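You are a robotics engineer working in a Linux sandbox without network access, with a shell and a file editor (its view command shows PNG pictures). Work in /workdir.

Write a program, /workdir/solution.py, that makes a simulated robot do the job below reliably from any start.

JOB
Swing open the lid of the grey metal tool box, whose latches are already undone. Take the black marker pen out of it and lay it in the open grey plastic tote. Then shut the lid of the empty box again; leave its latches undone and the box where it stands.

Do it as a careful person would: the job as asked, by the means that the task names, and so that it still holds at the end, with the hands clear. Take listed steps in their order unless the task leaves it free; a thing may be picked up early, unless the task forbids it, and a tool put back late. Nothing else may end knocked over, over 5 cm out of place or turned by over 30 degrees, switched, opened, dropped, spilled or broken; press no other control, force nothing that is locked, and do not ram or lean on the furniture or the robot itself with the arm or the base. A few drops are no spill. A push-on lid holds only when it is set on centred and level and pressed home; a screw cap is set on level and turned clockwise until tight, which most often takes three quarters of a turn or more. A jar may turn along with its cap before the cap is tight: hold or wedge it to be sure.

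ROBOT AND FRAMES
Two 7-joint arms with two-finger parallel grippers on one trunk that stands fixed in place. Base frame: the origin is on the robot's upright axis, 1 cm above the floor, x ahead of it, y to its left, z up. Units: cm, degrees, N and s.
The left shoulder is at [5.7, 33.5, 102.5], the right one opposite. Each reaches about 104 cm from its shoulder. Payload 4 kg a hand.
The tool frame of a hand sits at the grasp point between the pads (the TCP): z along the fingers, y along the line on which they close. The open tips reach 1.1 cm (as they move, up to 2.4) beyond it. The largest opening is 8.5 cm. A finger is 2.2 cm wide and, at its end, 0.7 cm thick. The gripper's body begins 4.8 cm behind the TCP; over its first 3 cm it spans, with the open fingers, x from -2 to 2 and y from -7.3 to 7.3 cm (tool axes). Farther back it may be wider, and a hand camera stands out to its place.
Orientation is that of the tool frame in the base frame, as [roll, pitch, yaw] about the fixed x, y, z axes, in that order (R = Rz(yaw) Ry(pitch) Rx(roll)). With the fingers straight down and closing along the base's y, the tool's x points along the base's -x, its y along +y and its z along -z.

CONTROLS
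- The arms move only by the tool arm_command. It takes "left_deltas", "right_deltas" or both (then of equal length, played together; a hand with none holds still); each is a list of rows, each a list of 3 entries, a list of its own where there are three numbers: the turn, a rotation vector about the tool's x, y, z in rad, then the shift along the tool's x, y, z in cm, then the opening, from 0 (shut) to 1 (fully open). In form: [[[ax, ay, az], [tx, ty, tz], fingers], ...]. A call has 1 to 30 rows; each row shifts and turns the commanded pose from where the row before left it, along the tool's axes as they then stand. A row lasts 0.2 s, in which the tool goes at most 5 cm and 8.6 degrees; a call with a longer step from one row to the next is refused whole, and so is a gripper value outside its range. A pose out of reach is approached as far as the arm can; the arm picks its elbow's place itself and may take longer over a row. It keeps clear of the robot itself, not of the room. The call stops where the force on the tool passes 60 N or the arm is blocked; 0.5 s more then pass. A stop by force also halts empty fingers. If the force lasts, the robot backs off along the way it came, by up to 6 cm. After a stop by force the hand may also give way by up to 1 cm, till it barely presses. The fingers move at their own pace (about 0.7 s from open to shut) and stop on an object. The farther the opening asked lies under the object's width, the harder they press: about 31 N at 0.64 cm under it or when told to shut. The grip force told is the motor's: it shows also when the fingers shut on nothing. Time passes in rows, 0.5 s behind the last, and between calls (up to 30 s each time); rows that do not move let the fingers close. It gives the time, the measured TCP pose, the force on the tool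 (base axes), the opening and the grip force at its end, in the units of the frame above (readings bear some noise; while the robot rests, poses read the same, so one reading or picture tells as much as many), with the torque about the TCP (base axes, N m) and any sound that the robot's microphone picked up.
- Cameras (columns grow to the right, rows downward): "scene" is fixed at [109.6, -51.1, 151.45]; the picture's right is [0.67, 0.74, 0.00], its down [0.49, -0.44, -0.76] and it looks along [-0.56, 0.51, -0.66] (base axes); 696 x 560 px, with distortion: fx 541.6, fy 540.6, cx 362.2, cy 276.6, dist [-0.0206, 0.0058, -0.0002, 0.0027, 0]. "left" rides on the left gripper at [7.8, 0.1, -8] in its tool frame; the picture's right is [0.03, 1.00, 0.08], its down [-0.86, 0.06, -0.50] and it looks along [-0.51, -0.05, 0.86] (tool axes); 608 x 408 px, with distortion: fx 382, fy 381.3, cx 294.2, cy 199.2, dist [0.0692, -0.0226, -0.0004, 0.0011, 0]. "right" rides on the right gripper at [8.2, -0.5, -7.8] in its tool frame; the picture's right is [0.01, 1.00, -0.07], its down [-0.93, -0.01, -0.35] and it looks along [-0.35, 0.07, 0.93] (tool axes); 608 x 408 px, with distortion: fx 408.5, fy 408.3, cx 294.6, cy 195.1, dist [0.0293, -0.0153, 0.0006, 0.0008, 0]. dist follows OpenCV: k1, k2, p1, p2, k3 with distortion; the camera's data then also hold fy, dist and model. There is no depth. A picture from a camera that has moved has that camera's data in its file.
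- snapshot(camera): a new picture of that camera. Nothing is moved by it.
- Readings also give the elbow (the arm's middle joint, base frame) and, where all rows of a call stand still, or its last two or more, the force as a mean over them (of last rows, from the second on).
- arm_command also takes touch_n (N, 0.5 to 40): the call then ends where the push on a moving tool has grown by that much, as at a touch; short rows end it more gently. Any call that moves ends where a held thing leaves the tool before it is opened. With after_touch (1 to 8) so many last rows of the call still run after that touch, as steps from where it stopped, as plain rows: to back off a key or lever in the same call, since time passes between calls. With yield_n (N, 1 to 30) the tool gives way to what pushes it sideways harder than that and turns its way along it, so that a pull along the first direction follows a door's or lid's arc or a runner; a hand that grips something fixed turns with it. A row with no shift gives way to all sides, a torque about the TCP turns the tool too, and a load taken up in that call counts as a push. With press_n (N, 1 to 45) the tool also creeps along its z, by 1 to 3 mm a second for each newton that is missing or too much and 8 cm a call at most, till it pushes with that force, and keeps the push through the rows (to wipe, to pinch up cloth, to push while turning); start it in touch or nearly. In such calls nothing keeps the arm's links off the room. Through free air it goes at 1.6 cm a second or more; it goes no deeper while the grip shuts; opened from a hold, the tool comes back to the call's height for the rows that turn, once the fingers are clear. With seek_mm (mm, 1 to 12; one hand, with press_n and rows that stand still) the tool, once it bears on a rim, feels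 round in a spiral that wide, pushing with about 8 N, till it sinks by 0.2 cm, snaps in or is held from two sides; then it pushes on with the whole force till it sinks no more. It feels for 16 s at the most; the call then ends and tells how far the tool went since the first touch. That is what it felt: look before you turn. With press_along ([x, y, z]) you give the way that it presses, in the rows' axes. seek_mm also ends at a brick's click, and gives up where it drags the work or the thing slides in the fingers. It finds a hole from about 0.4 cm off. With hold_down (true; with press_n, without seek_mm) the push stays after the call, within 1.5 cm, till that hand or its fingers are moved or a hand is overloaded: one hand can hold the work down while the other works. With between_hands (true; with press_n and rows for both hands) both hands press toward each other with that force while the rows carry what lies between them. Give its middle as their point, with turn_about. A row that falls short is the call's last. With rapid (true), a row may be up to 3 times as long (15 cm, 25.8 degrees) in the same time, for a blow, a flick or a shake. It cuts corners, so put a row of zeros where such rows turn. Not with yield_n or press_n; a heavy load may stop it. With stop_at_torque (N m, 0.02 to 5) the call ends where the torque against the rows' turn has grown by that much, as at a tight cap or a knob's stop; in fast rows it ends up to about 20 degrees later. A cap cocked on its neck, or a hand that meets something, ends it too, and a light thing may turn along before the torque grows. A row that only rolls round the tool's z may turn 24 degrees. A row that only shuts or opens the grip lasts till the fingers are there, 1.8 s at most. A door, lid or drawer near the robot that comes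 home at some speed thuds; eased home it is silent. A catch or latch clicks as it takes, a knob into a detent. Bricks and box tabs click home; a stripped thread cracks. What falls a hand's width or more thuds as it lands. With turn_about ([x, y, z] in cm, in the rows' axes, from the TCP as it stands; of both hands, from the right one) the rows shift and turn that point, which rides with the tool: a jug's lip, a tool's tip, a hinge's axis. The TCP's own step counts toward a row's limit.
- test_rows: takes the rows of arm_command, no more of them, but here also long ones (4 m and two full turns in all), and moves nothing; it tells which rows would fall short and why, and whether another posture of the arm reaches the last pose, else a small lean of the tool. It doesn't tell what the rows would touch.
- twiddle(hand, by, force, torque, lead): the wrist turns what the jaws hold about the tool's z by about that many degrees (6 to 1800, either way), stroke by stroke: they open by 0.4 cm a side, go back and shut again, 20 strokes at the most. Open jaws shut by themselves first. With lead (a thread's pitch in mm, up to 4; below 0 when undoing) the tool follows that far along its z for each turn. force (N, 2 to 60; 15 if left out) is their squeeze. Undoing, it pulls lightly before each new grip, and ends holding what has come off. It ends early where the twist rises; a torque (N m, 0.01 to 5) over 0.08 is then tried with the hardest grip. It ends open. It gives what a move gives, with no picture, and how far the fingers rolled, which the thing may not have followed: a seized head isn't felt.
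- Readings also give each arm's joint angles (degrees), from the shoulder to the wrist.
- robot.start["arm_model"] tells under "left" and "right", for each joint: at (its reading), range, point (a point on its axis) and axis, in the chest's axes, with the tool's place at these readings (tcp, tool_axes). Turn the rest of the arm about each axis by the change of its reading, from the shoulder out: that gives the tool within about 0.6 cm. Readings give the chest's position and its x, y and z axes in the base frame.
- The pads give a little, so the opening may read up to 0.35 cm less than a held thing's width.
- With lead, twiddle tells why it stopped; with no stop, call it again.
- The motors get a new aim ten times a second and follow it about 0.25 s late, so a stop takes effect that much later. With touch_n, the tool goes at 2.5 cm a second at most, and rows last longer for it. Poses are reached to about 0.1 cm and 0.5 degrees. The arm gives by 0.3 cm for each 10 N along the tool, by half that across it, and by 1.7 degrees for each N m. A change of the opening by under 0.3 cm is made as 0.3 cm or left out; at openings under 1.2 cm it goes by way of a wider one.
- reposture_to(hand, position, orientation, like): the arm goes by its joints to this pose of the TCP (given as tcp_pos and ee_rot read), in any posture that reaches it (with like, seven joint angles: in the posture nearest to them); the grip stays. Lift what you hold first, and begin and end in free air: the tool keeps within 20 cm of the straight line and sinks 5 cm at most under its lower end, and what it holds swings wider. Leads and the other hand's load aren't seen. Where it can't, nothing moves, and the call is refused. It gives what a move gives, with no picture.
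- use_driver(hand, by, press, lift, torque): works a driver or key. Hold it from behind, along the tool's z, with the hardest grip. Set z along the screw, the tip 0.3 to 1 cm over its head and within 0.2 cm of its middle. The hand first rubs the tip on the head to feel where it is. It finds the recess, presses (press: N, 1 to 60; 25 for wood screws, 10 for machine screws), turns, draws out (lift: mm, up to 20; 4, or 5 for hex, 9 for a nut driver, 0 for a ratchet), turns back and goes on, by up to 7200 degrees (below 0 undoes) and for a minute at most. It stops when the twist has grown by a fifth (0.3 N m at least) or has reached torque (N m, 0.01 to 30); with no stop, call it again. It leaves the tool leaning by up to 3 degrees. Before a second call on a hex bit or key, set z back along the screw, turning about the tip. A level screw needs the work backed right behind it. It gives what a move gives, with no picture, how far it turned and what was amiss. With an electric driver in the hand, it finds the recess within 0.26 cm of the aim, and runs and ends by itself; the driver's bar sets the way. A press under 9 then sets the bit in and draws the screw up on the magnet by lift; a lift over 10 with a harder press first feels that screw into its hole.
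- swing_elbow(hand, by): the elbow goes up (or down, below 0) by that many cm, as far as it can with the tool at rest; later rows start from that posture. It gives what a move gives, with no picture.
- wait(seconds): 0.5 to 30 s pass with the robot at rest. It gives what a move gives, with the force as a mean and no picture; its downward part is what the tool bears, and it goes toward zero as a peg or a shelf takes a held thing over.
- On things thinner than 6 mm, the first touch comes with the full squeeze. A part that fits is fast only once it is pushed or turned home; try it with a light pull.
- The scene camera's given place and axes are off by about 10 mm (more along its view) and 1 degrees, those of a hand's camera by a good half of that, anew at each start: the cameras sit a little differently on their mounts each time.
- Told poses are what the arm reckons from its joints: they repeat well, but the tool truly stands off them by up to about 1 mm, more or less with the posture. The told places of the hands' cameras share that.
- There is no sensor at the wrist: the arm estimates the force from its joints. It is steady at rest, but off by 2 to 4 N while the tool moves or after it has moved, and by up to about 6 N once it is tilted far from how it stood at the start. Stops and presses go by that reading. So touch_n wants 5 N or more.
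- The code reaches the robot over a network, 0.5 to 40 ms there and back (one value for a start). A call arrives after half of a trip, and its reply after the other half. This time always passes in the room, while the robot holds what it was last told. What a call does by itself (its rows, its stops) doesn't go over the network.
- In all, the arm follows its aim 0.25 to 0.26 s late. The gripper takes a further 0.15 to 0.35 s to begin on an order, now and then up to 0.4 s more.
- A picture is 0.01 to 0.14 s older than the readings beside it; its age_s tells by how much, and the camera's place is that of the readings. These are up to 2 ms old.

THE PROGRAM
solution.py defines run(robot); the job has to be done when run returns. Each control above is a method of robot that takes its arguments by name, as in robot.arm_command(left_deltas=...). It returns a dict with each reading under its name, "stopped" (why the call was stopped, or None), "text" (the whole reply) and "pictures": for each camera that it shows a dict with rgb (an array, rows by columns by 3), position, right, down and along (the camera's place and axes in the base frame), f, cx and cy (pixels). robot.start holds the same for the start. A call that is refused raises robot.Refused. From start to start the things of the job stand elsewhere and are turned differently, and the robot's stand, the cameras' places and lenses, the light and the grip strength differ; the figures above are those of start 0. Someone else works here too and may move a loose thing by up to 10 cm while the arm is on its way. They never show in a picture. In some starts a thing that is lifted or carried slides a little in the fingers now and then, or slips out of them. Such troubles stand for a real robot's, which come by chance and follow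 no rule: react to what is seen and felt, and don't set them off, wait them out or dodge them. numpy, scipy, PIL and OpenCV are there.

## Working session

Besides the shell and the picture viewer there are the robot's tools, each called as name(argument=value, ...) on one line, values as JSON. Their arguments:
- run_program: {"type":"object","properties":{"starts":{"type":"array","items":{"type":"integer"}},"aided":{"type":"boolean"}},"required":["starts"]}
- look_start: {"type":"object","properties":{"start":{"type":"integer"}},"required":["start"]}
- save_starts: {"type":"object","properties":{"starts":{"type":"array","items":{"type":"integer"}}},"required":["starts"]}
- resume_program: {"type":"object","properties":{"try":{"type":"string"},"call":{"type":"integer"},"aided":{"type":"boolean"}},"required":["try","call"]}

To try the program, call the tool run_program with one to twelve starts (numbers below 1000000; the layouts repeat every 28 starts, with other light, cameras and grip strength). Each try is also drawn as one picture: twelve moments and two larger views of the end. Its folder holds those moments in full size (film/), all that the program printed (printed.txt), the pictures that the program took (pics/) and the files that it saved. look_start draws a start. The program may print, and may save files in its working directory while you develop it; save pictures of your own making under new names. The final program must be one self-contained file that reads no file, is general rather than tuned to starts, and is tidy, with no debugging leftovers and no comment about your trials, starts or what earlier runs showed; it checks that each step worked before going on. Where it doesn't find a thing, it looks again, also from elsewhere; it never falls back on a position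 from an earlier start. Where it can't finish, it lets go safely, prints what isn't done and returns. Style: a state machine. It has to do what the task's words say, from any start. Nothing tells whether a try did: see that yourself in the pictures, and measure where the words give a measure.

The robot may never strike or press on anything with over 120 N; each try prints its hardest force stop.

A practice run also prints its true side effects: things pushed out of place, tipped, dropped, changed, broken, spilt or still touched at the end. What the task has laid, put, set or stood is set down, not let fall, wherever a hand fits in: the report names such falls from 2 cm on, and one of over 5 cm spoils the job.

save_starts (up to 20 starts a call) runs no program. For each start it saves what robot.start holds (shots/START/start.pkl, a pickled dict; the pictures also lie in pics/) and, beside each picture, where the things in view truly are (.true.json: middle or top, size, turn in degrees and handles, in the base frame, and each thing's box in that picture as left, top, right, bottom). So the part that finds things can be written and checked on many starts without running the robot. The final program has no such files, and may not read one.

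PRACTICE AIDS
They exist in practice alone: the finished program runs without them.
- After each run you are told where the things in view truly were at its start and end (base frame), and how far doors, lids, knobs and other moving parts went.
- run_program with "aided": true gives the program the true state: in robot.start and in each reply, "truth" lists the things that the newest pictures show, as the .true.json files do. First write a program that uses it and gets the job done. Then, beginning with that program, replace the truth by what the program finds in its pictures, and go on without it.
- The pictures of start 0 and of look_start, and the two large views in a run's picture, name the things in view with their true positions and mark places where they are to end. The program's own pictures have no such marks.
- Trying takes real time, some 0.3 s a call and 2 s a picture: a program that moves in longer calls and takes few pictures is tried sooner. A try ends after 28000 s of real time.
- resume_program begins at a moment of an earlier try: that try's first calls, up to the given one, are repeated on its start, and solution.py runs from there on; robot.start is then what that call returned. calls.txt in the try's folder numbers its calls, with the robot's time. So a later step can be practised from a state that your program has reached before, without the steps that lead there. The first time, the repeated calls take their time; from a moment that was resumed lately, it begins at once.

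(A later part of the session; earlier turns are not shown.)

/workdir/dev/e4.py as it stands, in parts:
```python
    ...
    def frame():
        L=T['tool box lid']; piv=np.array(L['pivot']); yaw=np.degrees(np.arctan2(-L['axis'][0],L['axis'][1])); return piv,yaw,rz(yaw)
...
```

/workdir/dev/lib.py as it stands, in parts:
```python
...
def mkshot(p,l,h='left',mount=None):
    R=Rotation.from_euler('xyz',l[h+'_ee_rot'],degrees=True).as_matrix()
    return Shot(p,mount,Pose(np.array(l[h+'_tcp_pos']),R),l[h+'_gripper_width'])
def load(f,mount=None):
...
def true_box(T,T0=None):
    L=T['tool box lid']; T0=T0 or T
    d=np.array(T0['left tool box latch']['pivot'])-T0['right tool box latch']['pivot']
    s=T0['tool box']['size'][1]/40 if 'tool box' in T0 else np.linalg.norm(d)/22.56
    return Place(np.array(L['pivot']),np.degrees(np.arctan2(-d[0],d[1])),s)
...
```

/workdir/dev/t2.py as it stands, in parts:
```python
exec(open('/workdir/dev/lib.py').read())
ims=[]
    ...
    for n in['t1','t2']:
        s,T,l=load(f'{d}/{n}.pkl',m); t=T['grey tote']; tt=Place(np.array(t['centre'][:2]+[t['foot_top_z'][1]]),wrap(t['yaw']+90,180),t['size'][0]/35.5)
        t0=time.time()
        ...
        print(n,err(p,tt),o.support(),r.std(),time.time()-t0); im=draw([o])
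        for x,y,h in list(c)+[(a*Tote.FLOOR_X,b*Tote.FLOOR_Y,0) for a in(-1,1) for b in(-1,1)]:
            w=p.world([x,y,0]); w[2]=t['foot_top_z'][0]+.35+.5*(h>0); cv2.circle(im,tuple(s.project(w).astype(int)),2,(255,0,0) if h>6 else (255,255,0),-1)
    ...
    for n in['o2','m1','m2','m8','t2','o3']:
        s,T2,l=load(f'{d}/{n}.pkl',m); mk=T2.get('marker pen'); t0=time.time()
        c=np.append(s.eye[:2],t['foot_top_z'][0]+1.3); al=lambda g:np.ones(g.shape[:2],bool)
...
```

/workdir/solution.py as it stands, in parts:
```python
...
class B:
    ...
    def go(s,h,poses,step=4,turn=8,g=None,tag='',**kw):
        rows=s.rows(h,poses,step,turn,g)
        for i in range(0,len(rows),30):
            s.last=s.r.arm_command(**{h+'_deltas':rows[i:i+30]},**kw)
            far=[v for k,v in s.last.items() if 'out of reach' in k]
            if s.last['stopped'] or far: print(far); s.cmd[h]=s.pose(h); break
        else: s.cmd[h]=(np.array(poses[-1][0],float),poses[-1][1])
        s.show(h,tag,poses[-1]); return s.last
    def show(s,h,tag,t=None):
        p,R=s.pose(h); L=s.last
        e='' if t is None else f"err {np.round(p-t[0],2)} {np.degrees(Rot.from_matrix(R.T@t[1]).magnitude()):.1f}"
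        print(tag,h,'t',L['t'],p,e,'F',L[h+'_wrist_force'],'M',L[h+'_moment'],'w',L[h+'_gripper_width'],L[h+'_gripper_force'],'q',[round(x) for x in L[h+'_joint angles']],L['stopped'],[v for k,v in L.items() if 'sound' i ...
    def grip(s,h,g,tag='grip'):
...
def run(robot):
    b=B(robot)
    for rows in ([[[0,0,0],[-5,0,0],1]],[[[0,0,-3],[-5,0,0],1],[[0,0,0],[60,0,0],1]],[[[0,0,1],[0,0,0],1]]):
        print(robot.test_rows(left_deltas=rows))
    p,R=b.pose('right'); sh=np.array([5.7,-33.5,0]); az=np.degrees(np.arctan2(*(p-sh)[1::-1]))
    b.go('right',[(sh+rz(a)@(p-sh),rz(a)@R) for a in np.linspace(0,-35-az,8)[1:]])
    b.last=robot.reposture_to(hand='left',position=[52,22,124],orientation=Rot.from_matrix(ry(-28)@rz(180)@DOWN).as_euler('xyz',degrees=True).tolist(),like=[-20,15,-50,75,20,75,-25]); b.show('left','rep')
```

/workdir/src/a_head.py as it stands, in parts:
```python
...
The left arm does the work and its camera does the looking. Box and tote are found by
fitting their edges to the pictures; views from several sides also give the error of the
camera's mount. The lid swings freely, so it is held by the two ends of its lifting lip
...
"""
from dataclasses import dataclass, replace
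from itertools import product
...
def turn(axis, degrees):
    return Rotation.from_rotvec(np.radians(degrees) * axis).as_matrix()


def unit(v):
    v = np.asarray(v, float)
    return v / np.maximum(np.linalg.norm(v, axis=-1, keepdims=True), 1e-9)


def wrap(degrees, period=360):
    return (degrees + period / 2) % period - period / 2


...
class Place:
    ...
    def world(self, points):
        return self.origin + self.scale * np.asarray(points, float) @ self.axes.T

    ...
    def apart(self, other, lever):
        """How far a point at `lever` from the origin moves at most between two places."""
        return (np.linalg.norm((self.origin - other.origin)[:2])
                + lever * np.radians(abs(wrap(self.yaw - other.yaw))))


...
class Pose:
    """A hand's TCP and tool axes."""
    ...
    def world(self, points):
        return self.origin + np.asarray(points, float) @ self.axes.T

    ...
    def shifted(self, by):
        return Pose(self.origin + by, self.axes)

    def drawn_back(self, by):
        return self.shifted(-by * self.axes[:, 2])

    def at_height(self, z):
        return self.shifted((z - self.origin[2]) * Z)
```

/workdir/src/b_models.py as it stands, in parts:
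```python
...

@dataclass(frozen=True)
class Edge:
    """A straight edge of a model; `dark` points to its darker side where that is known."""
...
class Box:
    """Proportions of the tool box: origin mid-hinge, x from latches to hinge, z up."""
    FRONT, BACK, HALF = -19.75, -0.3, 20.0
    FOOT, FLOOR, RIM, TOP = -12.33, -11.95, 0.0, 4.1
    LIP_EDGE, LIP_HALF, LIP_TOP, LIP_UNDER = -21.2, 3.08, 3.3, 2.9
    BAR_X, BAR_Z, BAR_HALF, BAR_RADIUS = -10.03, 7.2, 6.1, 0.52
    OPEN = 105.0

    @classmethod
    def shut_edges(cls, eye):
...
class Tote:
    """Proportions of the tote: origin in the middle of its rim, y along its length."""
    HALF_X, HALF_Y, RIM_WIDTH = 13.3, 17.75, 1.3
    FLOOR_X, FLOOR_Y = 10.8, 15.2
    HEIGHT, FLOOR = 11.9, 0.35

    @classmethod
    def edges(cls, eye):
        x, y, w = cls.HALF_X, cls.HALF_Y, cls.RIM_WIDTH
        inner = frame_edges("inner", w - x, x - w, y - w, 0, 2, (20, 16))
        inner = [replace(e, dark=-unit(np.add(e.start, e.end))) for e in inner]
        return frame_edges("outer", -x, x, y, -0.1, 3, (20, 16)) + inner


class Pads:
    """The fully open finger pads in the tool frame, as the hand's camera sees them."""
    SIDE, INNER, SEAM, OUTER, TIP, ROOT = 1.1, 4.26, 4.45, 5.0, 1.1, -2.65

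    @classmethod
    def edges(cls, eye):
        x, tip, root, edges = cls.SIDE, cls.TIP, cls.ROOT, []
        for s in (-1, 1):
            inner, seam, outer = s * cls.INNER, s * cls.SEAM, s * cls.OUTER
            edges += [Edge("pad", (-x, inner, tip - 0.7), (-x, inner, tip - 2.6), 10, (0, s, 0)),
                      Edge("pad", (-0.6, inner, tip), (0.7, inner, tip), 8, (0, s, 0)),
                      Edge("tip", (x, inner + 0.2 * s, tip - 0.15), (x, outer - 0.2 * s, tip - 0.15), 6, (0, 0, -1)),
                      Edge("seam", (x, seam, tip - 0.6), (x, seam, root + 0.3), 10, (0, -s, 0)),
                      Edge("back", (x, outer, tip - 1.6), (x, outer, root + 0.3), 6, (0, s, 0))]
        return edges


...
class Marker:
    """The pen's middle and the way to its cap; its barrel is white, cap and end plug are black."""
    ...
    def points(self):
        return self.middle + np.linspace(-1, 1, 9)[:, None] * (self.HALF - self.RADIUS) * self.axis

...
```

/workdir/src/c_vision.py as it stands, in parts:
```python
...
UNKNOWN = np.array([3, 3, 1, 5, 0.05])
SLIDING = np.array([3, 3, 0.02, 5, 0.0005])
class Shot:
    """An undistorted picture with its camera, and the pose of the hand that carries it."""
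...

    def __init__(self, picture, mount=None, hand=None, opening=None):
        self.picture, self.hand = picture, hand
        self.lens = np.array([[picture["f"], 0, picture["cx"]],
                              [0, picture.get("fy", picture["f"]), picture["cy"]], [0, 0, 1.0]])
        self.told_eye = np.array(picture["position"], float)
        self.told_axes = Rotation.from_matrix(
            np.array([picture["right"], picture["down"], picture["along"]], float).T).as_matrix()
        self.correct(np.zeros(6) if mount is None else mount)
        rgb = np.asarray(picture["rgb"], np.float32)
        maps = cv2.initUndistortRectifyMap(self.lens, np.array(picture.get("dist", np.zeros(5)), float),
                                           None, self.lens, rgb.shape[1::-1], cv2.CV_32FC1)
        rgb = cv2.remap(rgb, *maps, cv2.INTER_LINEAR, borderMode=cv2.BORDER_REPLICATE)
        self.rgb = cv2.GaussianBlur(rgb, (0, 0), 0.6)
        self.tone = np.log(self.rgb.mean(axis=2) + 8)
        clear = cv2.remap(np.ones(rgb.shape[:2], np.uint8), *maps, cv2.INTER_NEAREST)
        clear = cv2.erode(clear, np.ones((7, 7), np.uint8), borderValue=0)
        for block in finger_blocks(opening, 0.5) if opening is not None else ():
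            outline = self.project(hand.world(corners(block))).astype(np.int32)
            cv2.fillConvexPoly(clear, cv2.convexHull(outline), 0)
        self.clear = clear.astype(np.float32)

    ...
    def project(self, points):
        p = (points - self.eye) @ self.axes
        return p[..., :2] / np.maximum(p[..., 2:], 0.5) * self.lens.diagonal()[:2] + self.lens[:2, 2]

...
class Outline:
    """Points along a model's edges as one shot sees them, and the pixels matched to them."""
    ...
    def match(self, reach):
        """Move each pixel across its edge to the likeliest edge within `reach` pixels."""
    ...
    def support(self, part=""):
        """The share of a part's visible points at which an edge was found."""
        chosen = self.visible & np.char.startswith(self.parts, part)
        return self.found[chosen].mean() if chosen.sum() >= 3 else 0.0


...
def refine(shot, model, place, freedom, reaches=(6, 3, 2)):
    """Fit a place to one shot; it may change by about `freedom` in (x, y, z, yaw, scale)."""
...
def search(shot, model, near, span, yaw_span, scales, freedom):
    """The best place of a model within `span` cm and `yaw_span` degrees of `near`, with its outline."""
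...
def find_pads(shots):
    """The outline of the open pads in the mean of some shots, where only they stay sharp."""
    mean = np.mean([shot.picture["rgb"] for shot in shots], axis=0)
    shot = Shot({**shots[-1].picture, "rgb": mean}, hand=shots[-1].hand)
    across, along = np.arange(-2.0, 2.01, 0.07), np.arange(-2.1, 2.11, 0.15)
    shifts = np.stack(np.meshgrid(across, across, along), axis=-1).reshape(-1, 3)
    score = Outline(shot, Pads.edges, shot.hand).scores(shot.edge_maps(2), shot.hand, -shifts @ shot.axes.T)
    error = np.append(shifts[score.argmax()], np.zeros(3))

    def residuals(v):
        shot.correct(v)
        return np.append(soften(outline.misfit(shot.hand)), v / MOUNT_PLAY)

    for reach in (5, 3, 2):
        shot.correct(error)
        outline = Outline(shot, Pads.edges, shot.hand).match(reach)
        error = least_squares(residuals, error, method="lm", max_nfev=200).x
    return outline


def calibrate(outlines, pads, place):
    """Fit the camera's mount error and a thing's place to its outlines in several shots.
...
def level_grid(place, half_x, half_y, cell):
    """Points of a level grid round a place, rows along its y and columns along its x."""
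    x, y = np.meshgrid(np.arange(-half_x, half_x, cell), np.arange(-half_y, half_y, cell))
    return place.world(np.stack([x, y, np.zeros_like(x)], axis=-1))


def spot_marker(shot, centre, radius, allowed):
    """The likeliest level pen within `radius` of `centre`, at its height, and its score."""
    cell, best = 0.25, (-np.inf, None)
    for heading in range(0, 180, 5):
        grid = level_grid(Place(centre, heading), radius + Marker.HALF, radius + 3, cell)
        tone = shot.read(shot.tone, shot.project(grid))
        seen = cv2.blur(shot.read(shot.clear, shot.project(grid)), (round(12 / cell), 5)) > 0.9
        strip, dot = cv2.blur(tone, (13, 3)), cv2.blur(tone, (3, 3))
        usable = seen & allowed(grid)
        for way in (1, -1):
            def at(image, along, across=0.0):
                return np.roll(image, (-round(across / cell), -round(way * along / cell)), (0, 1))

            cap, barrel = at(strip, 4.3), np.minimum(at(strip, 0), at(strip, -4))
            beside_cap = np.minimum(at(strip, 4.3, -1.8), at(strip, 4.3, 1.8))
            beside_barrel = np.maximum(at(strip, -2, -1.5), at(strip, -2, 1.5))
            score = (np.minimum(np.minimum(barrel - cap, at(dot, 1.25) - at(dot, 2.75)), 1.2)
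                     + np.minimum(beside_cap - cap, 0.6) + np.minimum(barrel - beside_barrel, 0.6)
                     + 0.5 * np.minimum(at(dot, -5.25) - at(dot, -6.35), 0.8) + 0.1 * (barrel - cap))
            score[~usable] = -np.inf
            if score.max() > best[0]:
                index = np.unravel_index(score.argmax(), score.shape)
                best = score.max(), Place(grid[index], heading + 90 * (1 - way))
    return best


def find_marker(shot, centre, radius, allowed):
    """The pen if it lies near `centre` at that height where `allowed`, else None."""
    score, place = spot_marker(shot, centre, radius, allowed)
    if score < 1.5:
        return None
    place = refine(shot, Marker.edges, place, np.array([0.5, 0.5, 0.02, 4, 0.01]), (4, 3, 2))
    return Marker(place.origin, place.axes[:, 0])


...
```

View /workdir/dev/v.png

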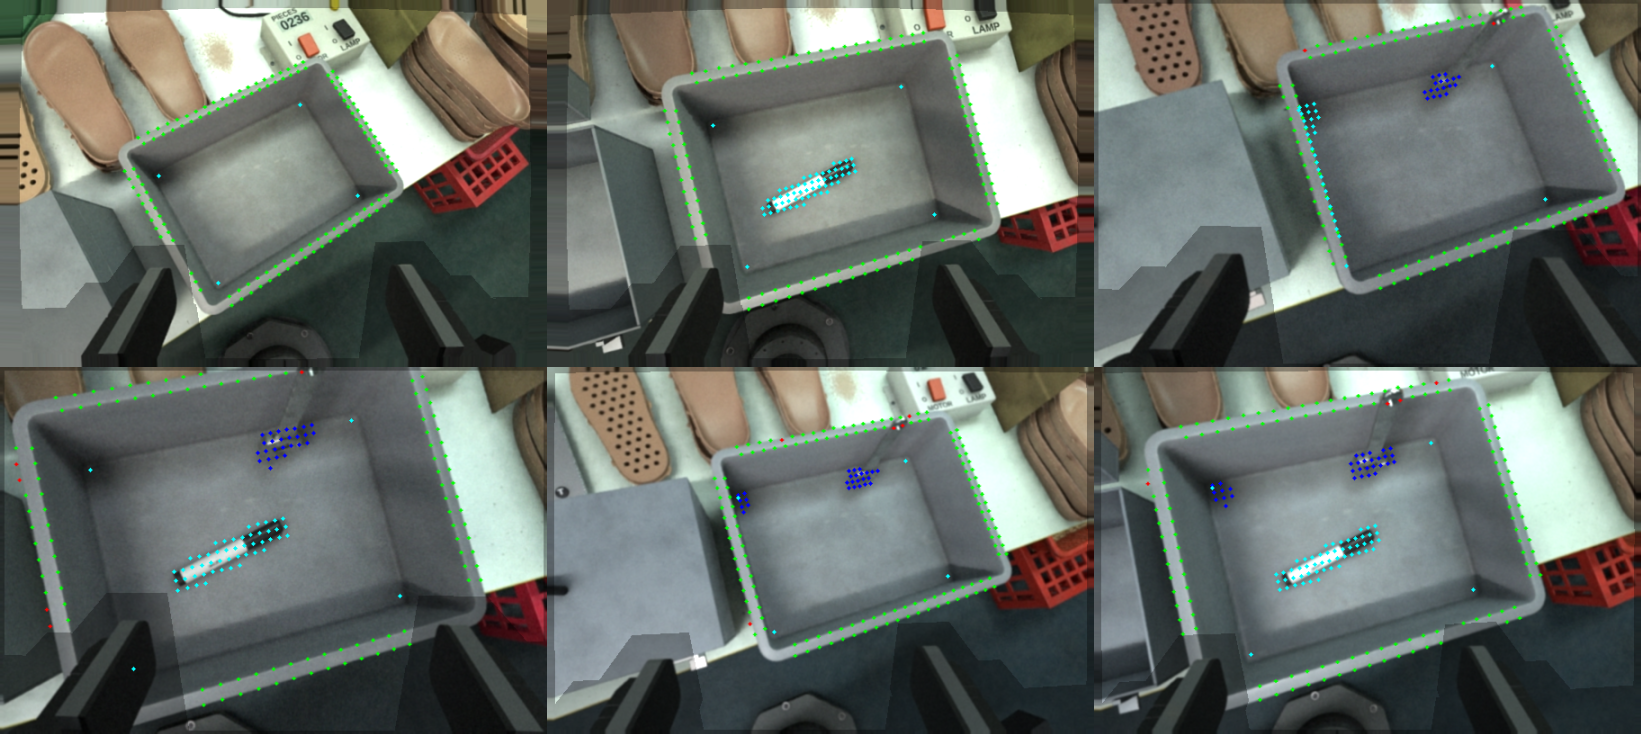

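```bash
cd /workdir; head -c 200 runs/007_start10/printed.txt; echo
cat > src/d_hand.py <<'E'
# ------------------------------------------------------------------------------ the arms

MAX_OPENING = 8.5
WRIST_TO_TCP = 31.0
WRIST_REACH = (27.0, 70.5)


def tip_reach(opening):
    """How far the finger tips reach beyond the TCP; their links swing them out as they close."""
    return 1.1 + np.sqrt(5.71 ** 2 - (opening / 2 - 0.52) ** 2) - 4.32


def finger_blocks(opening, margin):
    """Low and high corners, in the tool frame, of boxes round the pads and finger links."""
    tip, half = tip_reach(opening), opening / 2
    blocks = [((-1.1, half, tip - 1.2), (1.1, half + 0.9, tip)),
              ((-1.1, half, tip - 3.8), (1.1, half + 1.6, tip - 1.2)),
              ((-1.9, half, -7.0), (1.9, half + 3.3, tip - 3.8))]
    blocks = [np.array(block) + [[-margin], [margin]] for block in blocks]
    return blocks + [block * (1, -1, 1) for block in blocks]


def corners(block):
    return np.array(list(product(*block.T)))


def hand_axes(heading, pitch, roll=0.0):
    """Fingers down with the camera towards `heading`, then pitched so that they point that way."""
    return turn(Z, heading) @ turn(X, roll) @ turn(Y, -pitch) @ np.diag([1.0, -1, -1])


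class Arm:
    """One arm with its camera; it turns poses in the base frame into rows."""
    MAX_ROWS = 30

    def __init__(self, robot, side):
        self.robot, self.side, self.reply = robot, side, robot.start
        self.aim, self.opening_asked = self.pose, MAX_OPENING
        model, start = robot.start["arm_model"][side], Shot(robot.start["pictures"][side])
        self.shoulder = robot.start["chest position"] + model["point"][1] @ np.array(robot.start["chest axes"])
        self.roll_sign = np.sign(np.dot(model["axis"][6], model["tool_axes"][2]))
        self.camera = Pose(self.aim.local(start.eye), self.aim.axes.T @ start.axes)
        self.mount = None

    def read(self, name):
        return self.reply[f"{self.side}_{name}"]

    @property
    def pose(self):
        return Pose(np.array(self.read("tcp_pos"), float),
                    Rotation.from_euler("xyz", self.read("ee_rot"), degrees=True).as_matrix())

    @property
    def opening(self):
        return self.read("gripper_width")

    def wrist(self, pose):
        return pose.drawn_back(WRIST_TO_TCP).origin - self.shoulder

    def within_reach(self, pose):
        return WRIST_REACH[0] < np.linalg.norm(self.wrist(pose)) < WRIST_REACH[1]

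    def spheres(self, opening):
        """Rows of (x, y, z, radius) that cover hand, camera and wrist in the tool frame."""
        tip, half, share = tip_reach(opening), opening / 2, opening / MAX_OPENING
        joint = np.array([0, half + 2.1, tip - 5.3, 1.5])
        knuckle = np.array([0, 5.1 + 0.7 * share, -6.4 - 2.3 * share, 1.5])
        side = np.array([(x, half + 0.4, tip - z, 0.5) for x in (-0.7, 0, 0.7) for z in (0.4, 1.2, 2.0)]
                        + [(0, half + 0.9, tip - 2.8, 1.2), (0, half + 1.5, tip - 4.2, 1.5), joint,
                           (joint + knuckle) / 2, knuckle, (0, 1, -9, 3.9), (5.5, 2.2, -17, 3.0)])
        middle = [(0, 0, -z, 4.7) for z in range(13, 34, 3)]
        middle += [(*self.camera.world((0, 0, -1.2)), 3.2), (5, 0, -10, 2.5)]
        return np.vstack([side, side * (1, -1, 1, 1), middle])

    def rows(self, poses, step, turn_step):
        rows, here, fingers = [], self.aim, self.opening_asked / MAX_OPENING
        for there in poses:
            spin = Rotation.from_matrix(here.axes.T @ there.axes).as_rotvec()
            shift = there.origin - here.origin
            count = int(max(np.linalg.norm(shift) / step, np.degrees(np.linalg.norm(spin)) / turn_step)) + 1
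            for k in range(count):
                axes = here.axes @ Rotation.from_rotvec(spin * k / count).as_matrix()
                rows.append([(spin / count).tolist(), (shift / count @ axes).tolist(), fingers])
            here = there
        return rows

    def can_follow(self, poses):
        reply = self.robot.test_rows(**{f"{self.side}_deltas": self.rows(poses, 100, 100)})
        return f"{self.side} hand would fall short" not in reply

    def move(self, poses, step=4.0, **options):
        """Pass through the poses; False if the arm was stopped or fell short."""
        rows = self.rows(poses, step, 8.0)
        for first in range(0, len(rows), self.MAX_ROWS):
            self.reply = self.robot.arm_command(
                **{f"{self.side}_deltas": rows[first:first + self.MAX_ROWS]}, **options)
            if self.reply["stopped"] or "out of reach" in self.reply["text"]:
                self.aim = self.pose
                return False
        arrived = np.linalg.norm(self.pose.origin - poses[-1].origin) < 1.5
        self.aim = poses[-1] if arrived else self.pose
        return arrived

    def way_to(self, start, end):
        """Poses along the straight line, rolling round the way that the last joint has room for."""
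        lean = Rotation.align_vectors(end.axes[:, 2], start.axes[:, 2])[0]
        roll = np.degrees(Rotation.from_matrix((lean.as_matrix() @ start.axes).T @ end.axes).as_rotvec()[2])
        swing = wrap(bearing(self.wrist(end)) - bearing(self.wrist(start)))
        last_joint = self.roll_sign * self.read("joint angles")[6] + roll + swing
        roll += wrap(last_joint) - last_joint
        return [Pose(start.origin + t * (end.origin - start.origin),
                     (lean ** t).as_matrix() @ start.axes @ turn(Z, t * roll)) for t in np.linspace(0, 1, 7)]

    def travel(self, target, step=4.0):
        """Go through free air: up, across and down, or by the joints where rows can't get there."""
        height = max(self.aim.origin[2], target.origin[2])
        start, end = self.aim.at_height(height), target.at_height(height)
        for path in (self.way_to(start, end) + [target], self.way_to(self.aim, target)):
            if self.can_follow(path):
                return self.move(path, step)
        return self.reposture(target)

    def reposture(self, target):
        """Reach a pose in free air with the elbow up and the joints well inside their ranges."""
        angles = Rotation.from_matrix(target.axes).as_euler("xyz", degrees=True)
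        try:
            self.reply = self.robot.reposture_to(hand=self.side, position=target.origin.tolist(),
                                                 orientation=angles.tolist(), like=[0, 30, -40, 80, 30, 60, 0])
        except self.robot.Refused:
            return False
        self.aim = self.pose
        return not self.reply["stopped"]

    def grip(self, opening):
        self.opening_asked = float(opening)
        self.move([self.aim] * 2)
        return self.opening

    def viewing(self, eye, at, heading):
        """The hand pose whose camera looks from `eye` to `at`, the picture's top towards `heading`."""
        along = unit(np.subtract(at, eye))
        right = unit(np.cross(along, turn(Z, heading) @ X))
        axes = np.column_stack([right, np.cross(along, right), along]) @ self.camera.axes.T
        return Pose(eye - axes @ self.camera.origin, axes)

    def shoot(self, held=None):
        """A picture with the arm at rest; `held` is the pen in the tool frame, to be masked out."""
        self.reply = self.robot.wait(seconds=0.5)
        picture = self.robot.snapshot(camera=self.side)["pictures"][self.side]
        hidden = [corners(b) for b in finger_blocks(self.opening, 0.7 if self.mount is None else 0.15)]
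        if held:
            hidden.append((held.points()[:, None] + corners(np.outer((-1.2, 1.2), (1, 1, 1)))).reshape(-1, 3))
        return Shot(picture, self.mount, self.pose, hidden)


E
cat > src/e_plan.py <<'E'
# ------------------------------------------------------------------------------ planning

LIP_BITE = 0.38
PAD_BITE = 0.35
SHUT_PITCH = 36.0
PEN_WIDTH = (1.25, 2.35)
RELEASE_OPENING = 3.2


def block(frame, low, high, scale=1.0):
    """An obstacle, as its centre's pose and half its size, from two corners in a frame."""
    low, high = scale * np.array(low, float), scale * np.array(high, float)
    return Pose(frame.origin + frame.axes @ (low + high) / 2, frame.axes), np.abs(high - low) / 2


def walls(place, front, back, half, thickness, bottom):
    spans = [((front, -half), (front + thickness, half)), ((back - thickness, -half), (back, half)),
             ((front, -half), (back, thickness - half)), ((front, half - thickness), (back, half))]
    return [block(place, (*low, bottom), (*high, 0.3), place.scale) for low, high in spans]


def open_box_obstacles(box):
    lid = Pose(box.origin, box.axes @ turn(Y, Box.OPEN))
    return walls(box, Box.FRONT, Box.BACK, Box.HALF, 0.4, Box.FOOT) + [
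        block(lid, (Box.LIP_EDGE, -Box.HALF, Box.RIM), (Box.BACK, Box.HALF, Box.BAR_Z), box.scale),
        block(box, (Box.FRONT - 2, -14, -5), (Box.FRONT, 14, Box.RIM), box.scale)]


def tote_obstacles(tote, clutter):
    return walls(tote, -Tote.HALF_X, Tote.HALF_X, Tote.HALF_Y, Tote.HALF_X - Tote.FLOOR_X, -Tote.HEIGHT) + [
        (Pose(tote.world(pose.origin), tote.axes @ pose.axes), tote.scale * half) for pose, half in clutter]


def clearance(poses, spheres, obstacles):
    """The least gap between any obstacle and the hand's spheres at any of the poses."""
    centres = np.array([pose.world(spheres[:, :3]) for pose in poses])
    beyond = np.array([np.abs(frame.local(centres)) - half for frame, half in obstacles])
    distance = np.linalg.norm(np.maximum(beyond, 0), axis=-1) + np.minimum(beyond.max(axis=-1), 0)
    return (distance - spheres[:, 3]).min()


def shaft(pose, height):
    """Poses straight up from a pose to a height."""
    return [pose.at_height(z) for z in np.linspace(pose.origin[2], height, 7)]


def lip_pose(arm, box, angle):
    """The hand pose that pinches the lip's ends at a lid angle. The hand can't turn with the
    lid all the way, so the lip pivots between the very tips of the pads."""
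    def pinch(angle, pitch):
        axes = hand_axes(box.yaw, pitch)
        pivot = box.world(turn(Y, angle) @ (Box.LIP_EDGE + LIP_BITE, 0, (Box.LIP_TOP + Box.LIP_UNDER) / 2))
        return Pose(pivot, axes).drawn_back(tip_reach(2 * Box.LIP_HALF * box.scale) - PAD_BITE)

    shut_pitch = next((p for p in np.arange(SHUT_PITCH, 20, -1) if arm.within_reach(pinch(0, p))), 20)
    open_pitch = next((p for p in range(18, 55) if arm.within_reach(pinch(Box.OPEN, p))), 55)
    return pinch(angle, shut_pitch + (open_pitch - shut_pitch) * angle / Box.OPEN)


def plan_grasp(arm, pen, obstacles, height, wanted_pitch):
    """The best hand pose and opening for taking the lying pen, or None if the hand has no room."""
    best = (-np.inf, None)
    for opening in (4.4, 3.0):
        spheres = arm.spheres(opening)
        for side, pitch, roll, offset in product((1, -1), {wanted_pitch, -20, -10, 0, 10, 20, 30},
                                                 (0, -6, 6, -12, 12), (0, -1.5, -3, -4.5, 3.5, 5)):
            axes = hand_axes(bearing(side * pen.axis), pitch, roll)
            corner_drop = 1.1 * abs(axes[2, 0]) + (Marker.RADIUS + 1.0) * abs(axes[2, 1])
            depth = (Marker.RADIUS - 0.1 - corner_drop) / -axes[2, 2]
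            pose = Pose(pen.middle + offset * pen.axis, axes).drawn_back(tip_reach(2 * Marker.RADIUS) - depth)
            if depth < 0.2 or not (arm.within_reach(pose) and arm.within_reach(pose.at_height(height))):
                continue
            room = clearance(shaft(pose, height), spheres, obstacles)
            merit = (2 * min(room, 1.0) + 0.3 * opening - 0.06 * abs(pitch - wanted_pitch) - 0.08 * abs(roll)
                     - 0.2 * abs(offset) - 0.4 * axes[1, 0])
            if room > 0.1 and merit > best[0]:
                best = merit, (pose, opening)
    return best[1]


def plan_laying(arm, held, tote, floor_z, obstacles, height):
    """The merit and the hand pose of the best way to lay the held pen on the tote's floor."""
    pen = np.column_stack([held.points(), np.full(len(held.points()), Marker.RADIUS)])
    spheres = np.vstack([arm.spheres(RELEASE_OPENING), pen])
    forward = held.axis * np.sign(held.axis[0])
    pitch = np.degrees(np.arctan2(forward[2], forward[0]))
    best = (-np.inf, None)
    for heading, roll in product(range(-150, 121, 15), (0, -5, 5)):
        axes = hand_axes(tote.yaw + heading, pitch, roll)
        for x, y in product(np.arange(-4.5, 4.6, 1.5), np.arange(-8, 10.1, 2)):
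            spot = np.append(tote.world((x, y, 0))[:2], floor_z + Marker.RADIUS)
            pose = Pose(spot - axes @ held.middle, axes)
            if not (arm.within_reach(pose) and arm.within_reach(pose.at_height(height))):
                continue
            room = clearance(shaft(pose, height), spheres, obstacles)
            merit = min(room, 3.5) - 0.06 * abs(roll) - 0.05 * np.hypot(x, y) - 0.006 * abs(heading + 90)
            if room > 0.3 and merit > best[0]:
                best = merit, pose
    return best


def best_pitch(arm, tote, floor_z, obstacles, height):
    """The hand's pitch on the pen that suits laying it: upright holds best, pitched reaches farther."""
    def merit(pitch):
        held = Marker(2.0 * Z, hand_axes(0, pitch).T @ X)
        return plan_laying(arm, held, tote, floor_z, obstacles, height)[0] - 0.03 * pitch

    return max((22, 16, 10, 28), key=merit)


E
cat > src/f_job.py <<'E'
# ------------------------------------------------------------------------------- the job

BENCH_HEIGHT = 76.0
BOX_LOOKOUTS = ((57, 22), (55, 38), (55, 4), (64, 22), (48, 22))
TOTE_LOOKOUTS = ((58, -16), (52, -24), (62, -6))
BOX_VIEWS = (((-19, 10, 36), -2, 55), ((-20, -10, 36), 2, -75), ((-25, 0, 33), 0, 0))
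NUDGED = np.array([0.5, 0.5, 0.03, 0.3, 0.0005])
MAX_VISITS = 8


def is_box(outline):
    return outline.support() > 0.72 and min(outline.support("lid"), max(
        outline.support("handle"), outline.support("rim"))) > 0.6


def is_tote(outline):
    return outline.visible.mean() > 0.5 and outline.support() > 0.65


class Job:
    """The state machine: each state is a method that returns the next one."""

    def __init__(self, robot):
        self.robot = robot
        self.hand, self.watcher = Arm(robot, "left"), Arm(robot, "right")
        self.box = self.tote = self.watched_tote = self.pen = self.held = self.spot = None
        self.clutter = []
        self.lid_open = self.pen_laid = False

    def run(self):
        state, visits = self.stand_aside, Counter()
        while state:
            visits[state] += 1
            if visits[state] > MAX_VISITS * (3 if state == self.check_box else 1):
                state = self.give_up
            try:
                state = state()
            except self.robot.Refused as refusal:
                print(f"{state.__name__}: {refusal}")
                state = None if state == self.give_up else self.give_up
        self.report()

    def report(self):
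        undone = [text for text, done in (("the marker pen isn't laid in the tote", self.pen_laid),
                                          ("the lid isn't shut", not self.lid_open)) if not done]
        print("Not done: " + "; ".join(undone) if undone else "Done: the pen is in the tote, the lid is shut.")

    # What is known of the scene

    @property
    def bench_z(self):
        return self.box.world(Box.FOOT * Z)[2]

    @property
    def tote_floor_z(self):
        return self.bench_z + Tote.FLOOR

    @property
    def carry_height(self):
        return max(self.box.origin[2], self.tote.origin[2]) + 6.5

    @property
    def obstacles(self):
        return open_box_obstacles(self.box) + tote_obstacles(self.tote, self.clutter)

    def in_box(self, points, margin=-0.8):
        p = self.box.local(points)
        return (p[..., 0] > Box.FRONT - margin) & (p[..., 0] < Box.BACK + margin) & (
            np.abs(p[..., 1]) < Box.HALF + margin)

    def in_tote(self, points, margin=-2.2):
        return (np.abs(self.tote.local(points)[..., :2]) < (Tote.HALF_X + margin, Tote.HALF_Y + margin)).all(-1)

    def holds_pen(self):
        return PEN_WIDTH[0] < self.hand.opening < PEN_WIDTH[1] and "left the tool" not in self.hand.reply["text"]

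    # Looking

    def look(self, eye, at, heading):
        if not self.held:
            self.hand.opening_asked = MAX_OPENING
        self.hand.travel(self.hand.viewing(np.array(eye, float), at, heading))
        return self.hand.shoot(self.held)

    def look_into_box(self, aside=0.0):
        return self.look(self.box.world((-12, aside, 42)), self.box.world((-7, aside, Box.FLOOR)), self.box.yaw)

    def look_into_tote(self, aside=0.0):
        return self.look(self.tote.world((-2, 3 + aside, 38)), self.tote.world((-2, aside, -Tote.HEIGHT)),
                         self.tote.yaw - 15)

    def sight_box(self, shot, near, span, yaw_span, scales, freedom):
        """Find the box, shut or open, in a shot and note its state; gives its outline or None."""
        fits = [(*search(shot, model, near, span, yaw_span, scales, freedom), is_open)
                for model, is_open in ((Box.shut_edges, False), (Box.open_edges, True))]
        fits = [fit for fit in fits if is_box(fit[1])]
        if not fits:
            return None
        self.box, outline, self.lid_open = max(fits, key=lambda fit: fit[1].support())
        return outline

    def sight_lip(self):
        """Poise the hand before the lip and fit the box again; gives the outline, or None if it moved."""
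        model, angle = (Box.open_edges, Box.OPEN) if self.lid_open else (Box.shut_edges, 0)
        self.hand.opening_asked = MAX_OPENING
        if not self.hand.travel(lip_pose(self.hand, self.box, angle).drawn_back(4.5)):
            return None
        shot = self.hand.shoot()
        place = refine(shot, model, self.box, NUDGED, (9, 5, 3))
        outline = Outline(shot, model, place).match(3)
        if outline.support("lip") < 0.6 or outline.support("lip end") < 0.45 or outline.support("lid") < 0.5:
            return None
        self.box = place
        return outline

    def watch_tote(self):
        """The tote's place as the other hand's camera sees it, or None."""
        place, outline = search(self.watcher.shoot(), Tote.edges, self.tote, 13, 21, [self.tote.scale],
                                np.array([3, 3, 0.02, 5, 0.02]))
        return place if outline.support() > 0.5 else None

    def pen_in_box(self, shot):
        centre = self.box.world(((Box.FRONT + Box.BACK) / 2, 0, Box.FLOOR)) + Marker.RADIUS * Z
        return find_marker(shot, centre, 23, self.in_box)

    def pen_in_tote(self, shot):
        return find_marker(shot, np.append(self.tote.origin[:2], self.tote_floor_z + Marker.RADIUS), 20, self.in_tote)

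    # States

    def stand_aside(self):
        """The right arm makes room and keeps its camera on the right half of the bench."""
        self.watcher.travel(self.watcher.viewing(np.array([34.0, -42, 131]), (62, -22, BENCH_HEIGHT + 10), 100))
        return self.find_box

    def find_box(self):
        for x, y in BOX_LOOKOUTS:
            shot = self.look((x, y, BENCH_HEIGHT + 59), (x + 2, y, BENCH_HEIGHT), 0)
            near = Place(np.array([x + 13, y, BENCH_HEIGHT - Box.FOOT]))
            if self.sight_box(shot, near, 22, 36, np.arange(0.86, 1.15, 0.04), UNKNOWN):
                return self.survey_box
        return self.give_up

    def survey_box(self):
        """View the box from several sides, for its exact place and the camera's mount error."""
        model, outlines = Box.open_edges if self.lid_open else Box.shut_edges, []
        for eye, aside, heading in BOX_VIEWS:
            shot = self.look(self.box.world(eye), self.box.world((-14, aside, Box.TOP)), self.box.yaw + heading)
            place, outline = search(shot, model, self.box, 4, 3, self.box.scale * np.array([0.97, 1, 1.03]), UNKNOWN)
            if not is_box(outline):
                return self.find_box
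            outlines.append(outline)
        pads = find_pads([outline.shot for outline in outlines])
        self.box, self.hand.mount, strain = calibrate(outlines, pads, self.box)
        close_up = strain < 4 and self.sight_lip()
        if not close_up:
            return self.find_box
        self.box, self.hand.mount, strain = calibrate(outlines + [close_up], pads, self.box)
        return self.next_step() if strain < 4 else self.find_box

    def check_box(self):
        for aside in (0, 7, -7):
            if self.sight_box(self.look_into_box(aside), self.box, 12, 24, [self.box.scale], SLIDING):
                return self.next_step()
        return self.find_box

    def next_step(self):
        if self.pen_laid:
            return self.shut_lid if self.lid_open else None
        return self.find_tote if self.lid_open else self.open_lid

    def open_lid(self):
        self.swing_lid(0, Box.OPEN - 6, Box.OPEN - 0.7)
        return self.check_box

    def shut_lid(self):
        self.swing_lid(Box.OPEN, 6, -1.5)
        return self.check_box

    def swing_lid(self, start, ease_from, end):
        """Pinch the lip, lead the lid along its arc, ease it onto its stop and let go."""
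        if not self.sight_lip():
            return
        hand, width = self.hand, 2 * Box.LIP_HALF * self.box.scale
        shares = (1 - np.cos(np.linspace(0, np.pi, 30))) / 2
        arc = [lip_pose(hand, self.box, start + share * (ease_from - start)) for share in shares]
        last = [lip_pose(hand, self.box, angle) for angle in np.linspace(ease_from, end, 14)[1:]]
        if not hand.can_follow(arc[::2] + last[-1:]):
            hand.travel(hand.aim.drawn_back(6).shifted(10 * Z))
            hand.reposture(hand.aim)
            return
        if hand.move(arc[:1], 1.0) and abs(hand.grip(width - 1.0) - width) < 0.35 and hand.move(arc):
            hand.move(last, touch_n=8)
        hand.grip(MAX_OPENING)
        hand.move([hand.aim.drawn_back(5)], 2.0)

    def find_tote(self):
        scales = [self.tote.scale] if self.tote else np.arange(0.88, 1.13, 0.03)
        freedom = SLIDING if self.tote else np.array([3, 3, 0.3, 5, 0.05])
        for x, y in TOTE_LOOKOUTS:
            near = self.tote or Place(np.array([x + 4, y - 4, self.bench_z + Tote.HEIGHT]))
            shot = self.look((x, y, self.bench_z + 53), (x + 3, y - 5, self.bench_z), -15)
            place, outline = search(shot, Tote.edges, near, 20, 36, scales, freedom)
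            if not is_tote(outline):
                continue
            self.tote = place
            shot = self.look_into_tote()
            self.tote = refine(shot, Tote.edges, place, freedom)
            if is_tote(Outline(shot, Tote.edges, self.tote).match(2)):
                self.clutter = find_clutter(shot, self.tote, self.tote_floor_z) + (self.clutter if self.held else [])
                self.watched_tote = self.watch_tote()
                return self.carry_pen if self.held else self.find_pen
        return self.give_up

    def find_pen(self):
        for aside in (0, 8, -8):
            shot = self.look_into_box(aside)
            if not (self.sight_box(shot, self.box, 12, 24, [self.box.scale], SLIDING) and self.lid_open):
                return self.check_box
            self.pen = self.pen_in_box(shot) or self.pen_in_tote(self.look_into_tote(aside))
            if self.pen:
                return self.take_pen
        return self.give_up

    def take_pen(self):
        hand, height = self.hand, self.carry_height
        pitch = best_pitch(hand, self.tote, self.tote_floor_z, self.obstacles, height)
        grasp = plan_grasp(hand, self.pen, self.obstacles, height, pitch)
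        if not grasp:
            return self.give_up
        pose, hand.opening_asked = grasp
        if not hand.travel(pose.at_height(height + 5)):
            return self.find_pen
        for stop in (height + 5, pose.origin[2] + 5):
            pen = hand.move([pose.at_height(stop)], 3.0) and find_marker(hand.shoot(), self.pen.middle, 4)
            swivel = pen and wrap(bearing(pen.axis) - bearing(self.pen.axis))
            if not pen or np.linalg.norm(pen.middle - self.pen.middle) > 1.0 or abs(swivel) > 8:
                self.rise()
                return self.find_pen
            spin = turn(Z, swivel)
            pose, self.pen = Pose(pen.middle + spin @ (pose.origin - self.pen.middle), spin @ pose.axes), pen
        if hand.move([pose.shifted(1.5 * Z)], 1.5):
            hand.move([pose], 0.3, touch_n=8)
            hand.grip(0)
        if not self.holds_pen():
            hand.grip(RELEASE_OPENING)
            self.rise()
            return self.find_pen
        self.held = Marker(hand.pose.local(self.pen.middle), self.pen.axis @ hand.pose.axes)
        self.rise()
        return self.carry_pen

    def rise(self, extra=0.0):
        return self.hand.move([self.hand.aim.at_height(max(self.carry_height + extra, self.hand.aim.origin[2]))], 3.0)

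    def carry_pen(self):
        if not self.holds_pen():
            return self.lost_pen
        _, self.spot = plan_laying(self.hand, self.held, self.tote, self.tote_floor_z, self.obstacles, self.carry_height)
        if not self.spot:
            return self.give_up
        arrived = self.hand.travel(self.spot.at_height(self.carry_height))
        if not self.holds_pen():
            return self.lost_pen
        now = self.watch_tote()
        if self.watched_tote and (not now or now.apart(self.watched_tote, 15) > 1.2):
            return self.find_tote
        return self.lay_pen if arrived else self.carry_pen

    def lay_pen(self):
        hand = self.hand
        if hand.move([self.spot.shifted(1.8 * Z)], 3.0):
            hand.move([self.spot.shifted(0.25 * Z)], 0.15, touch_n=6)
        if not self.holds_pen():
            return self.lost_pen
        if hand.pose.origin[2] > self.spot.origin[2] + 2:
            self.rise()
            return self.find_tote
        hand.grip(RELEASE_OPENING)
        self.held = None
        self.rise()
        return self.check_pen

    def lost_pen(self):
        print("The pen has slipped out of the fingers.")
        self.held = None
        self.hand.grip(RELEASE_OPENING)
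        self.rise()
        return self.find_pen

    def check_pen(self):
        self.pen_laid = any(self.pen_in_tote(self.look_into_tote(aside)) for aside in (0, 6, -6))
        return self.check_box

    def give_up(self):
        return None


def run(robot):
    Job(robot).run()
E
python3 - <<'E'
s=open('src/a_head.py').read()
s=s.replace("from dataclasses","from collections import Counter\nfrom dataclasses")
s=s.replace('''@dataclass(frozen=True)
class Place:''','''def bearing(v):
    return np.degrees(np.arctan2(v[1], v[0]))


@dataclass(frozen=True)
class Place:''')
open('src/a_head.py','w').write(s)
s=open('src/c_vision.py').read()
s=s.replace("hand=None, opening=None):","hand=None, hidden=()):")
s=s.replace('''        for block in finger_blocks(opening, 0.5) if opening is not None else ():
            outline = self.project(hand.world(corners(block))).astype(np.int32)
''','''        for points in hidden:
            outline = self.project(hand.world(points)).astype(np.int32)
''')
s=s.replace("the mean of some shots, where only they stay sharp.","a blend of some shots, where only they stay dark and sharp.")
s=s.replace('''    mean = np.mean([shot.picture["rgb"] for shot in shots], axis=0)
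''','''    mean = np.mean([np.asarray(shot.picture["rgb"], float) ** 3 for shot in shots], axis=0) ** (1 / 3)
''')
s=s.replace("+ 0.1 * (barrel - cap))","\n                     + 0.4 * (2 * barrel - 2 * cap + beside_cap - beside_barrel))").replace("0.8) \n","0.8)\n")
a=s.index("def find_marker(");
s=s[:a]+'''def find_marker(shot, centre, radius, allowed=lambda points: True):
    """The pen if it lies near `centre` at that height where `allowed`, else None."""
    score, place = spot_marker(shot, centre, radius, allowed)
    if score < 1.8:
        return None
    reach = 0.6 * shot.lens[0, 0] / np.linalg.norm(place.origin - shot.eye)
    place = refine(shot, Marker.edges, place, np.array([0.5, 0.5, 0.02, 5, 0.03]), (reach, reach, reach / 2))
    outline = Outline(shot, Marker.edges, place).match(max(1.5, reach / 3))
    if min(outline.support("cap"), outline.support("band"), outline.support()) < 0.6:
        return None
    return Marker(place.origin, place.axes[:, 0])


def find_clutter(shot, tote, floor_z):
    """Things in the tote, as obstacles in its frame. A long patch on its floor is a tool
    lying flat; a short one may be a tool standing on its end."""
    floor = replace(tote, origin=np.append(tote.origin[:2], floor_z + 0.5))
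    grid = level_grid(floor, Tote.FLOOR_X + 2, Tote.FLOOR_Y + 2, 0.25)
    local = tote.local(grid).astype(np.float32)
    tone = cv2.GaussianBlur(shot.read(shot.tone, shot.project(grid)), (0, 0), 0.5)
    smooth = cv2.medianBlur(np.clip((tone - 2) * 70, 0, 255).astype(np.uint8), 17) / 70 + 2
    to_walls = (Tote.FLOOR_X, Tote.FLOOR_Y) - np.abs(local[..., :2])
    inside = (to_walls.min(axis=-1) > 0.3) & (to_walls.sum(axis=-1) > 3.5)
    odd = np.abs(tone - smooth) * inside * (shot.read(shot.clear, shot.project(grid)) > 0.99)
    patches = cv2.morphologyEx((odd > 0.1).astype(np.uint8), cv2.MORPH_CLOSE, np.ones((7, 7), np.uint8))
    count, labels = cv2.connectedComponents(patches)
    clutter = []
    for patch in (labels == k for k in range(1, count)):
        if (odd[patch] > 0.2).sum() >= 5:
            middle, size, angle = cv2.minAreaRect(local[patch][:, :2].copy())
            height = 5.0 if max(size) > 12 else 21.0
            clutter.append((Pose(np.append(middle, local[0, 0, 2] + height / 2), turn(Z, angle)),
                            np.append(size, height) / 2))
    return clutter


'''
open('src/c_vision.py','w').write(s)
s=open('dev/lib.py').read()
s=s.replace("l[h+'_gripper_width'])","[corners(b) for b in finger_blocks(l[h+'_gripper_width'],0.7 if mount is None else 0.15)])")
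open('dev/lib.py','w').write(s)
s=open('src/b_models.py').read()
s=s.replace("1.1, 4.26, 4.45, 5.0, 1.1, -2.65","1.1, 4.27, 4.45, 5.03, 1.1, -2.65").replace("FLOOR_X, FLOOR_Y = 10.8, 15.2","FLOOR_X, FLOOR_Y = 11.0, 15.4")
open('src/b_models.py','w').write(s)
E
cat > dev/hook.py <<'E'


# ---- dev hook
import pickle, functools
np.set_printoptions(precision=2, suppress=True, linewidth=170)
_T = {}; _n = [0]; _st = ['']
def _truth(r, tag):
    for t in r.get('truth') or []:
        k = t['name']
        if k in ('marker pen', 'grey tote', 'tool box', 'adjustable spanner') and k in _T:
            o = _T[k]
            if np.linalg.norm(np.subtract(t['centre'], o['centre'])) > 0.18 or abs(t['yaw'] - o['yaw']) > 1.5:
                print('      TRUTH', k, o['centre'], o['yaw'], '->', t['centre'], t['yaw'], t['foot_top_z'])
        _T[k] = t
_shoot = Arm.shoot
def shoot(self, held=None):
    s = _shoot(self, held); _n[0] += 1
    pickle.dump((s.picture, list(_T.values()), {**{k: v for k, v in self.reply.items() if k != 'pictures'}, 'mount': self.mount, 'side': self.side}),
                open(f'p{_n[0]:02d}_{_st[0]}_{self.side[0]}.pkl', 'wb'))
    print('    shot', _n[0], self.side)
    return s
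Arm.shoot = shoot
class _Spy:
    def __init__(s, r): s.r = r; s.start = r.start; s.Refused = r.Refused; _truth(r.start, '')
    def __getattr__(s, k):
        def f(**kw):
            r = getattr(s.r, k)(**kw)
            if k == 'test_rows':
                if 'short' in r['text']: print('    test:', r['text'][:200])
            elif k in ('arm_command', 'reposture_to'):
                h = kw.get('hand') or ('left' if 'left_deltas' in kw else 'right')
                lid = [t['now'] for t in r.get('truth') or [] if t['name'] == 'tool box lid']
                print('   ', k[:3], h[0], r['t'], r[h + '_tcp_pos'], 'F', r[h + '_wrist_force'], 'w', r[h + '_gripper_width'],
                      'q', [round(x) for x in r[h + '_joint angles']], *lid, r['stopped'] or '', *[f'{a}:{v}' for a, v in r.items() if 'sound' in a or 'heard' in a or 'out of reach' in a])
            _truth(r, k)
            return r
        return f
def _wrap(name):
    f = getattr(Job, name)
    @functools.wraps(f)
    def g(self, *a):
        _st[0] = name; print('STATE', name); r = f(self, *a)
        if name in ('survey_box', 'check_box', 'open_lid', 'shut_lid') and self.box:
            print('  box', self.box.origin, round(self.box.yaw, 2), round(self.box.scale, 4), 'open', self.lid_open, 'true', _T.get('tool box lid', {}).get('pivot'), 'mount', self.hand.mount)
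        if name == 'find_tote' and self.tote: print('  tote', self.tote.origin, round(self.tote.yaw, 1), round(self.tote.scale, 3), [(p.origin, h) for p, h in self.clutter], 'watched', self.watched_tote and self.watched_tote.origin)
        if name in ('find_pen', 'take_pen'): print('  pen', self.pen, 'held', self.held)
        if name == 'carry_pen' and self.spot: print('  spot', self.tote.local(self.spot.origin), round(bearing(self.spot.axes[:, 0]) - self.tote.yaw))
        return r
    setattr(Job, name, g)
for _k in 'stand_aside find_box survey_box check_box open_lid shut_lid find_tote find_pen take_pen carry_pen lay_pen lost_pen check_pen give_up free_pen put_back final_check'.split():
    if hasattr(Job, _k): _wrap(_k)
def run(robot):
    try: Job(_Spy(robot)).run()
    finally: print(' ' * 1500 + '.')
E
cat > build.sh <<'E'
#!/bin/bash
cd /workdir; cat src/*.py > solution.py; for f in "$@"; do cat dev/$f.py >> solution.py; done; python3 -c "import ast;ast.parse(open('solution.py').read())"; wc -l solution.py
E
chmod +x build.sh; ./build.sh hook; sed -i 's/for x,y,h in list(c)+/for x,y,h in /' dev/t2.py; python3 dev/t2.py | cut -c1-90
```

```text
{'stopped': None, 'text': 'every row is in reach', 'every row is in reach': '', 'truth': [{'name': 'tool box lid', 'centre': [56.4, 29.3, 92.1], 'handles': [[56.5, 29.3, 96.0]], 'moves': 'turns', 'axi
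1111 solution.py
t1 [ 0.18 -0.16 -0.51 -0.7   1.51] 0.993006993006993 0.5033985688413203 0.6600208282470703
t2 [ 0.19 -0.06 -0.51 -0.7   1.86] 1.0 0.6651340804824103 0.7039840221405029
   o2 5.05 None 0.3
   m1 4.01 (array([ 0.1 , -0.06, -0.  ]), np.float64(-0.3)) 0.3
   m2 3.91 (array([ 0.13,  0.17, -0.  ]), np.float64(-0.7)) 0.3
   m8 3.94 (array([-0.21, -0.1 , -0.  ]), np.float64(-5.4)) 0.4
   t2 4.0 (array([ 0.18,  0.14, -0.  ]), np.float64(-0.7)) 0.4
   o3 5.08 None 0.4
t1 [ 0.29 -0.42 -0.79 -0.2   2.  ] 0.9861111111111112 0.6084758965506323 0.768463850021362
t2 [ 0.22 -0.17 -0.69 -0.14  2.38] 0.956140350877193 0.8527446952240175 0.7521762847900391
   o2 3.98 None 0.4
   m1 3.81 (array([ 0.11, -0.02, -0.  ]), np.float64(0.5)) 0.3
   m2 3.41 (array([0.1 , 0.07, 0.  ]), np.float64(0.2)) 0.3
   m8 3.75 (array([ 0.01,  0.02, -0.1 ]), np.float64(-0.2)) 0.3
   t2 3.87 (array([ 0.16,  0.11, -0.1 ]), np.float64(-0.3)) 0.4
   o3 4.01 None 0.4
t1 [ 0.39  0.   -0.41  0.54  1.39] 0.9652777777777778 0.4543318066408262 0.575054883956909
t2 [ 0.51  0.05 -0.4   0.54  2.02] 0.9714285714285714 0.6577603234884589 0.649717330932617
   o2 5.12 None 0.3
   m1 3.91 (array([ 0.2,  0.1, -0. ]), np.float64(0.1)) 0.3
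   m2 3.66 None 0.3
   m8 4.41 None 0.4
   t2 3.96 None 0.3
   o3 5.1 None 0.4
```

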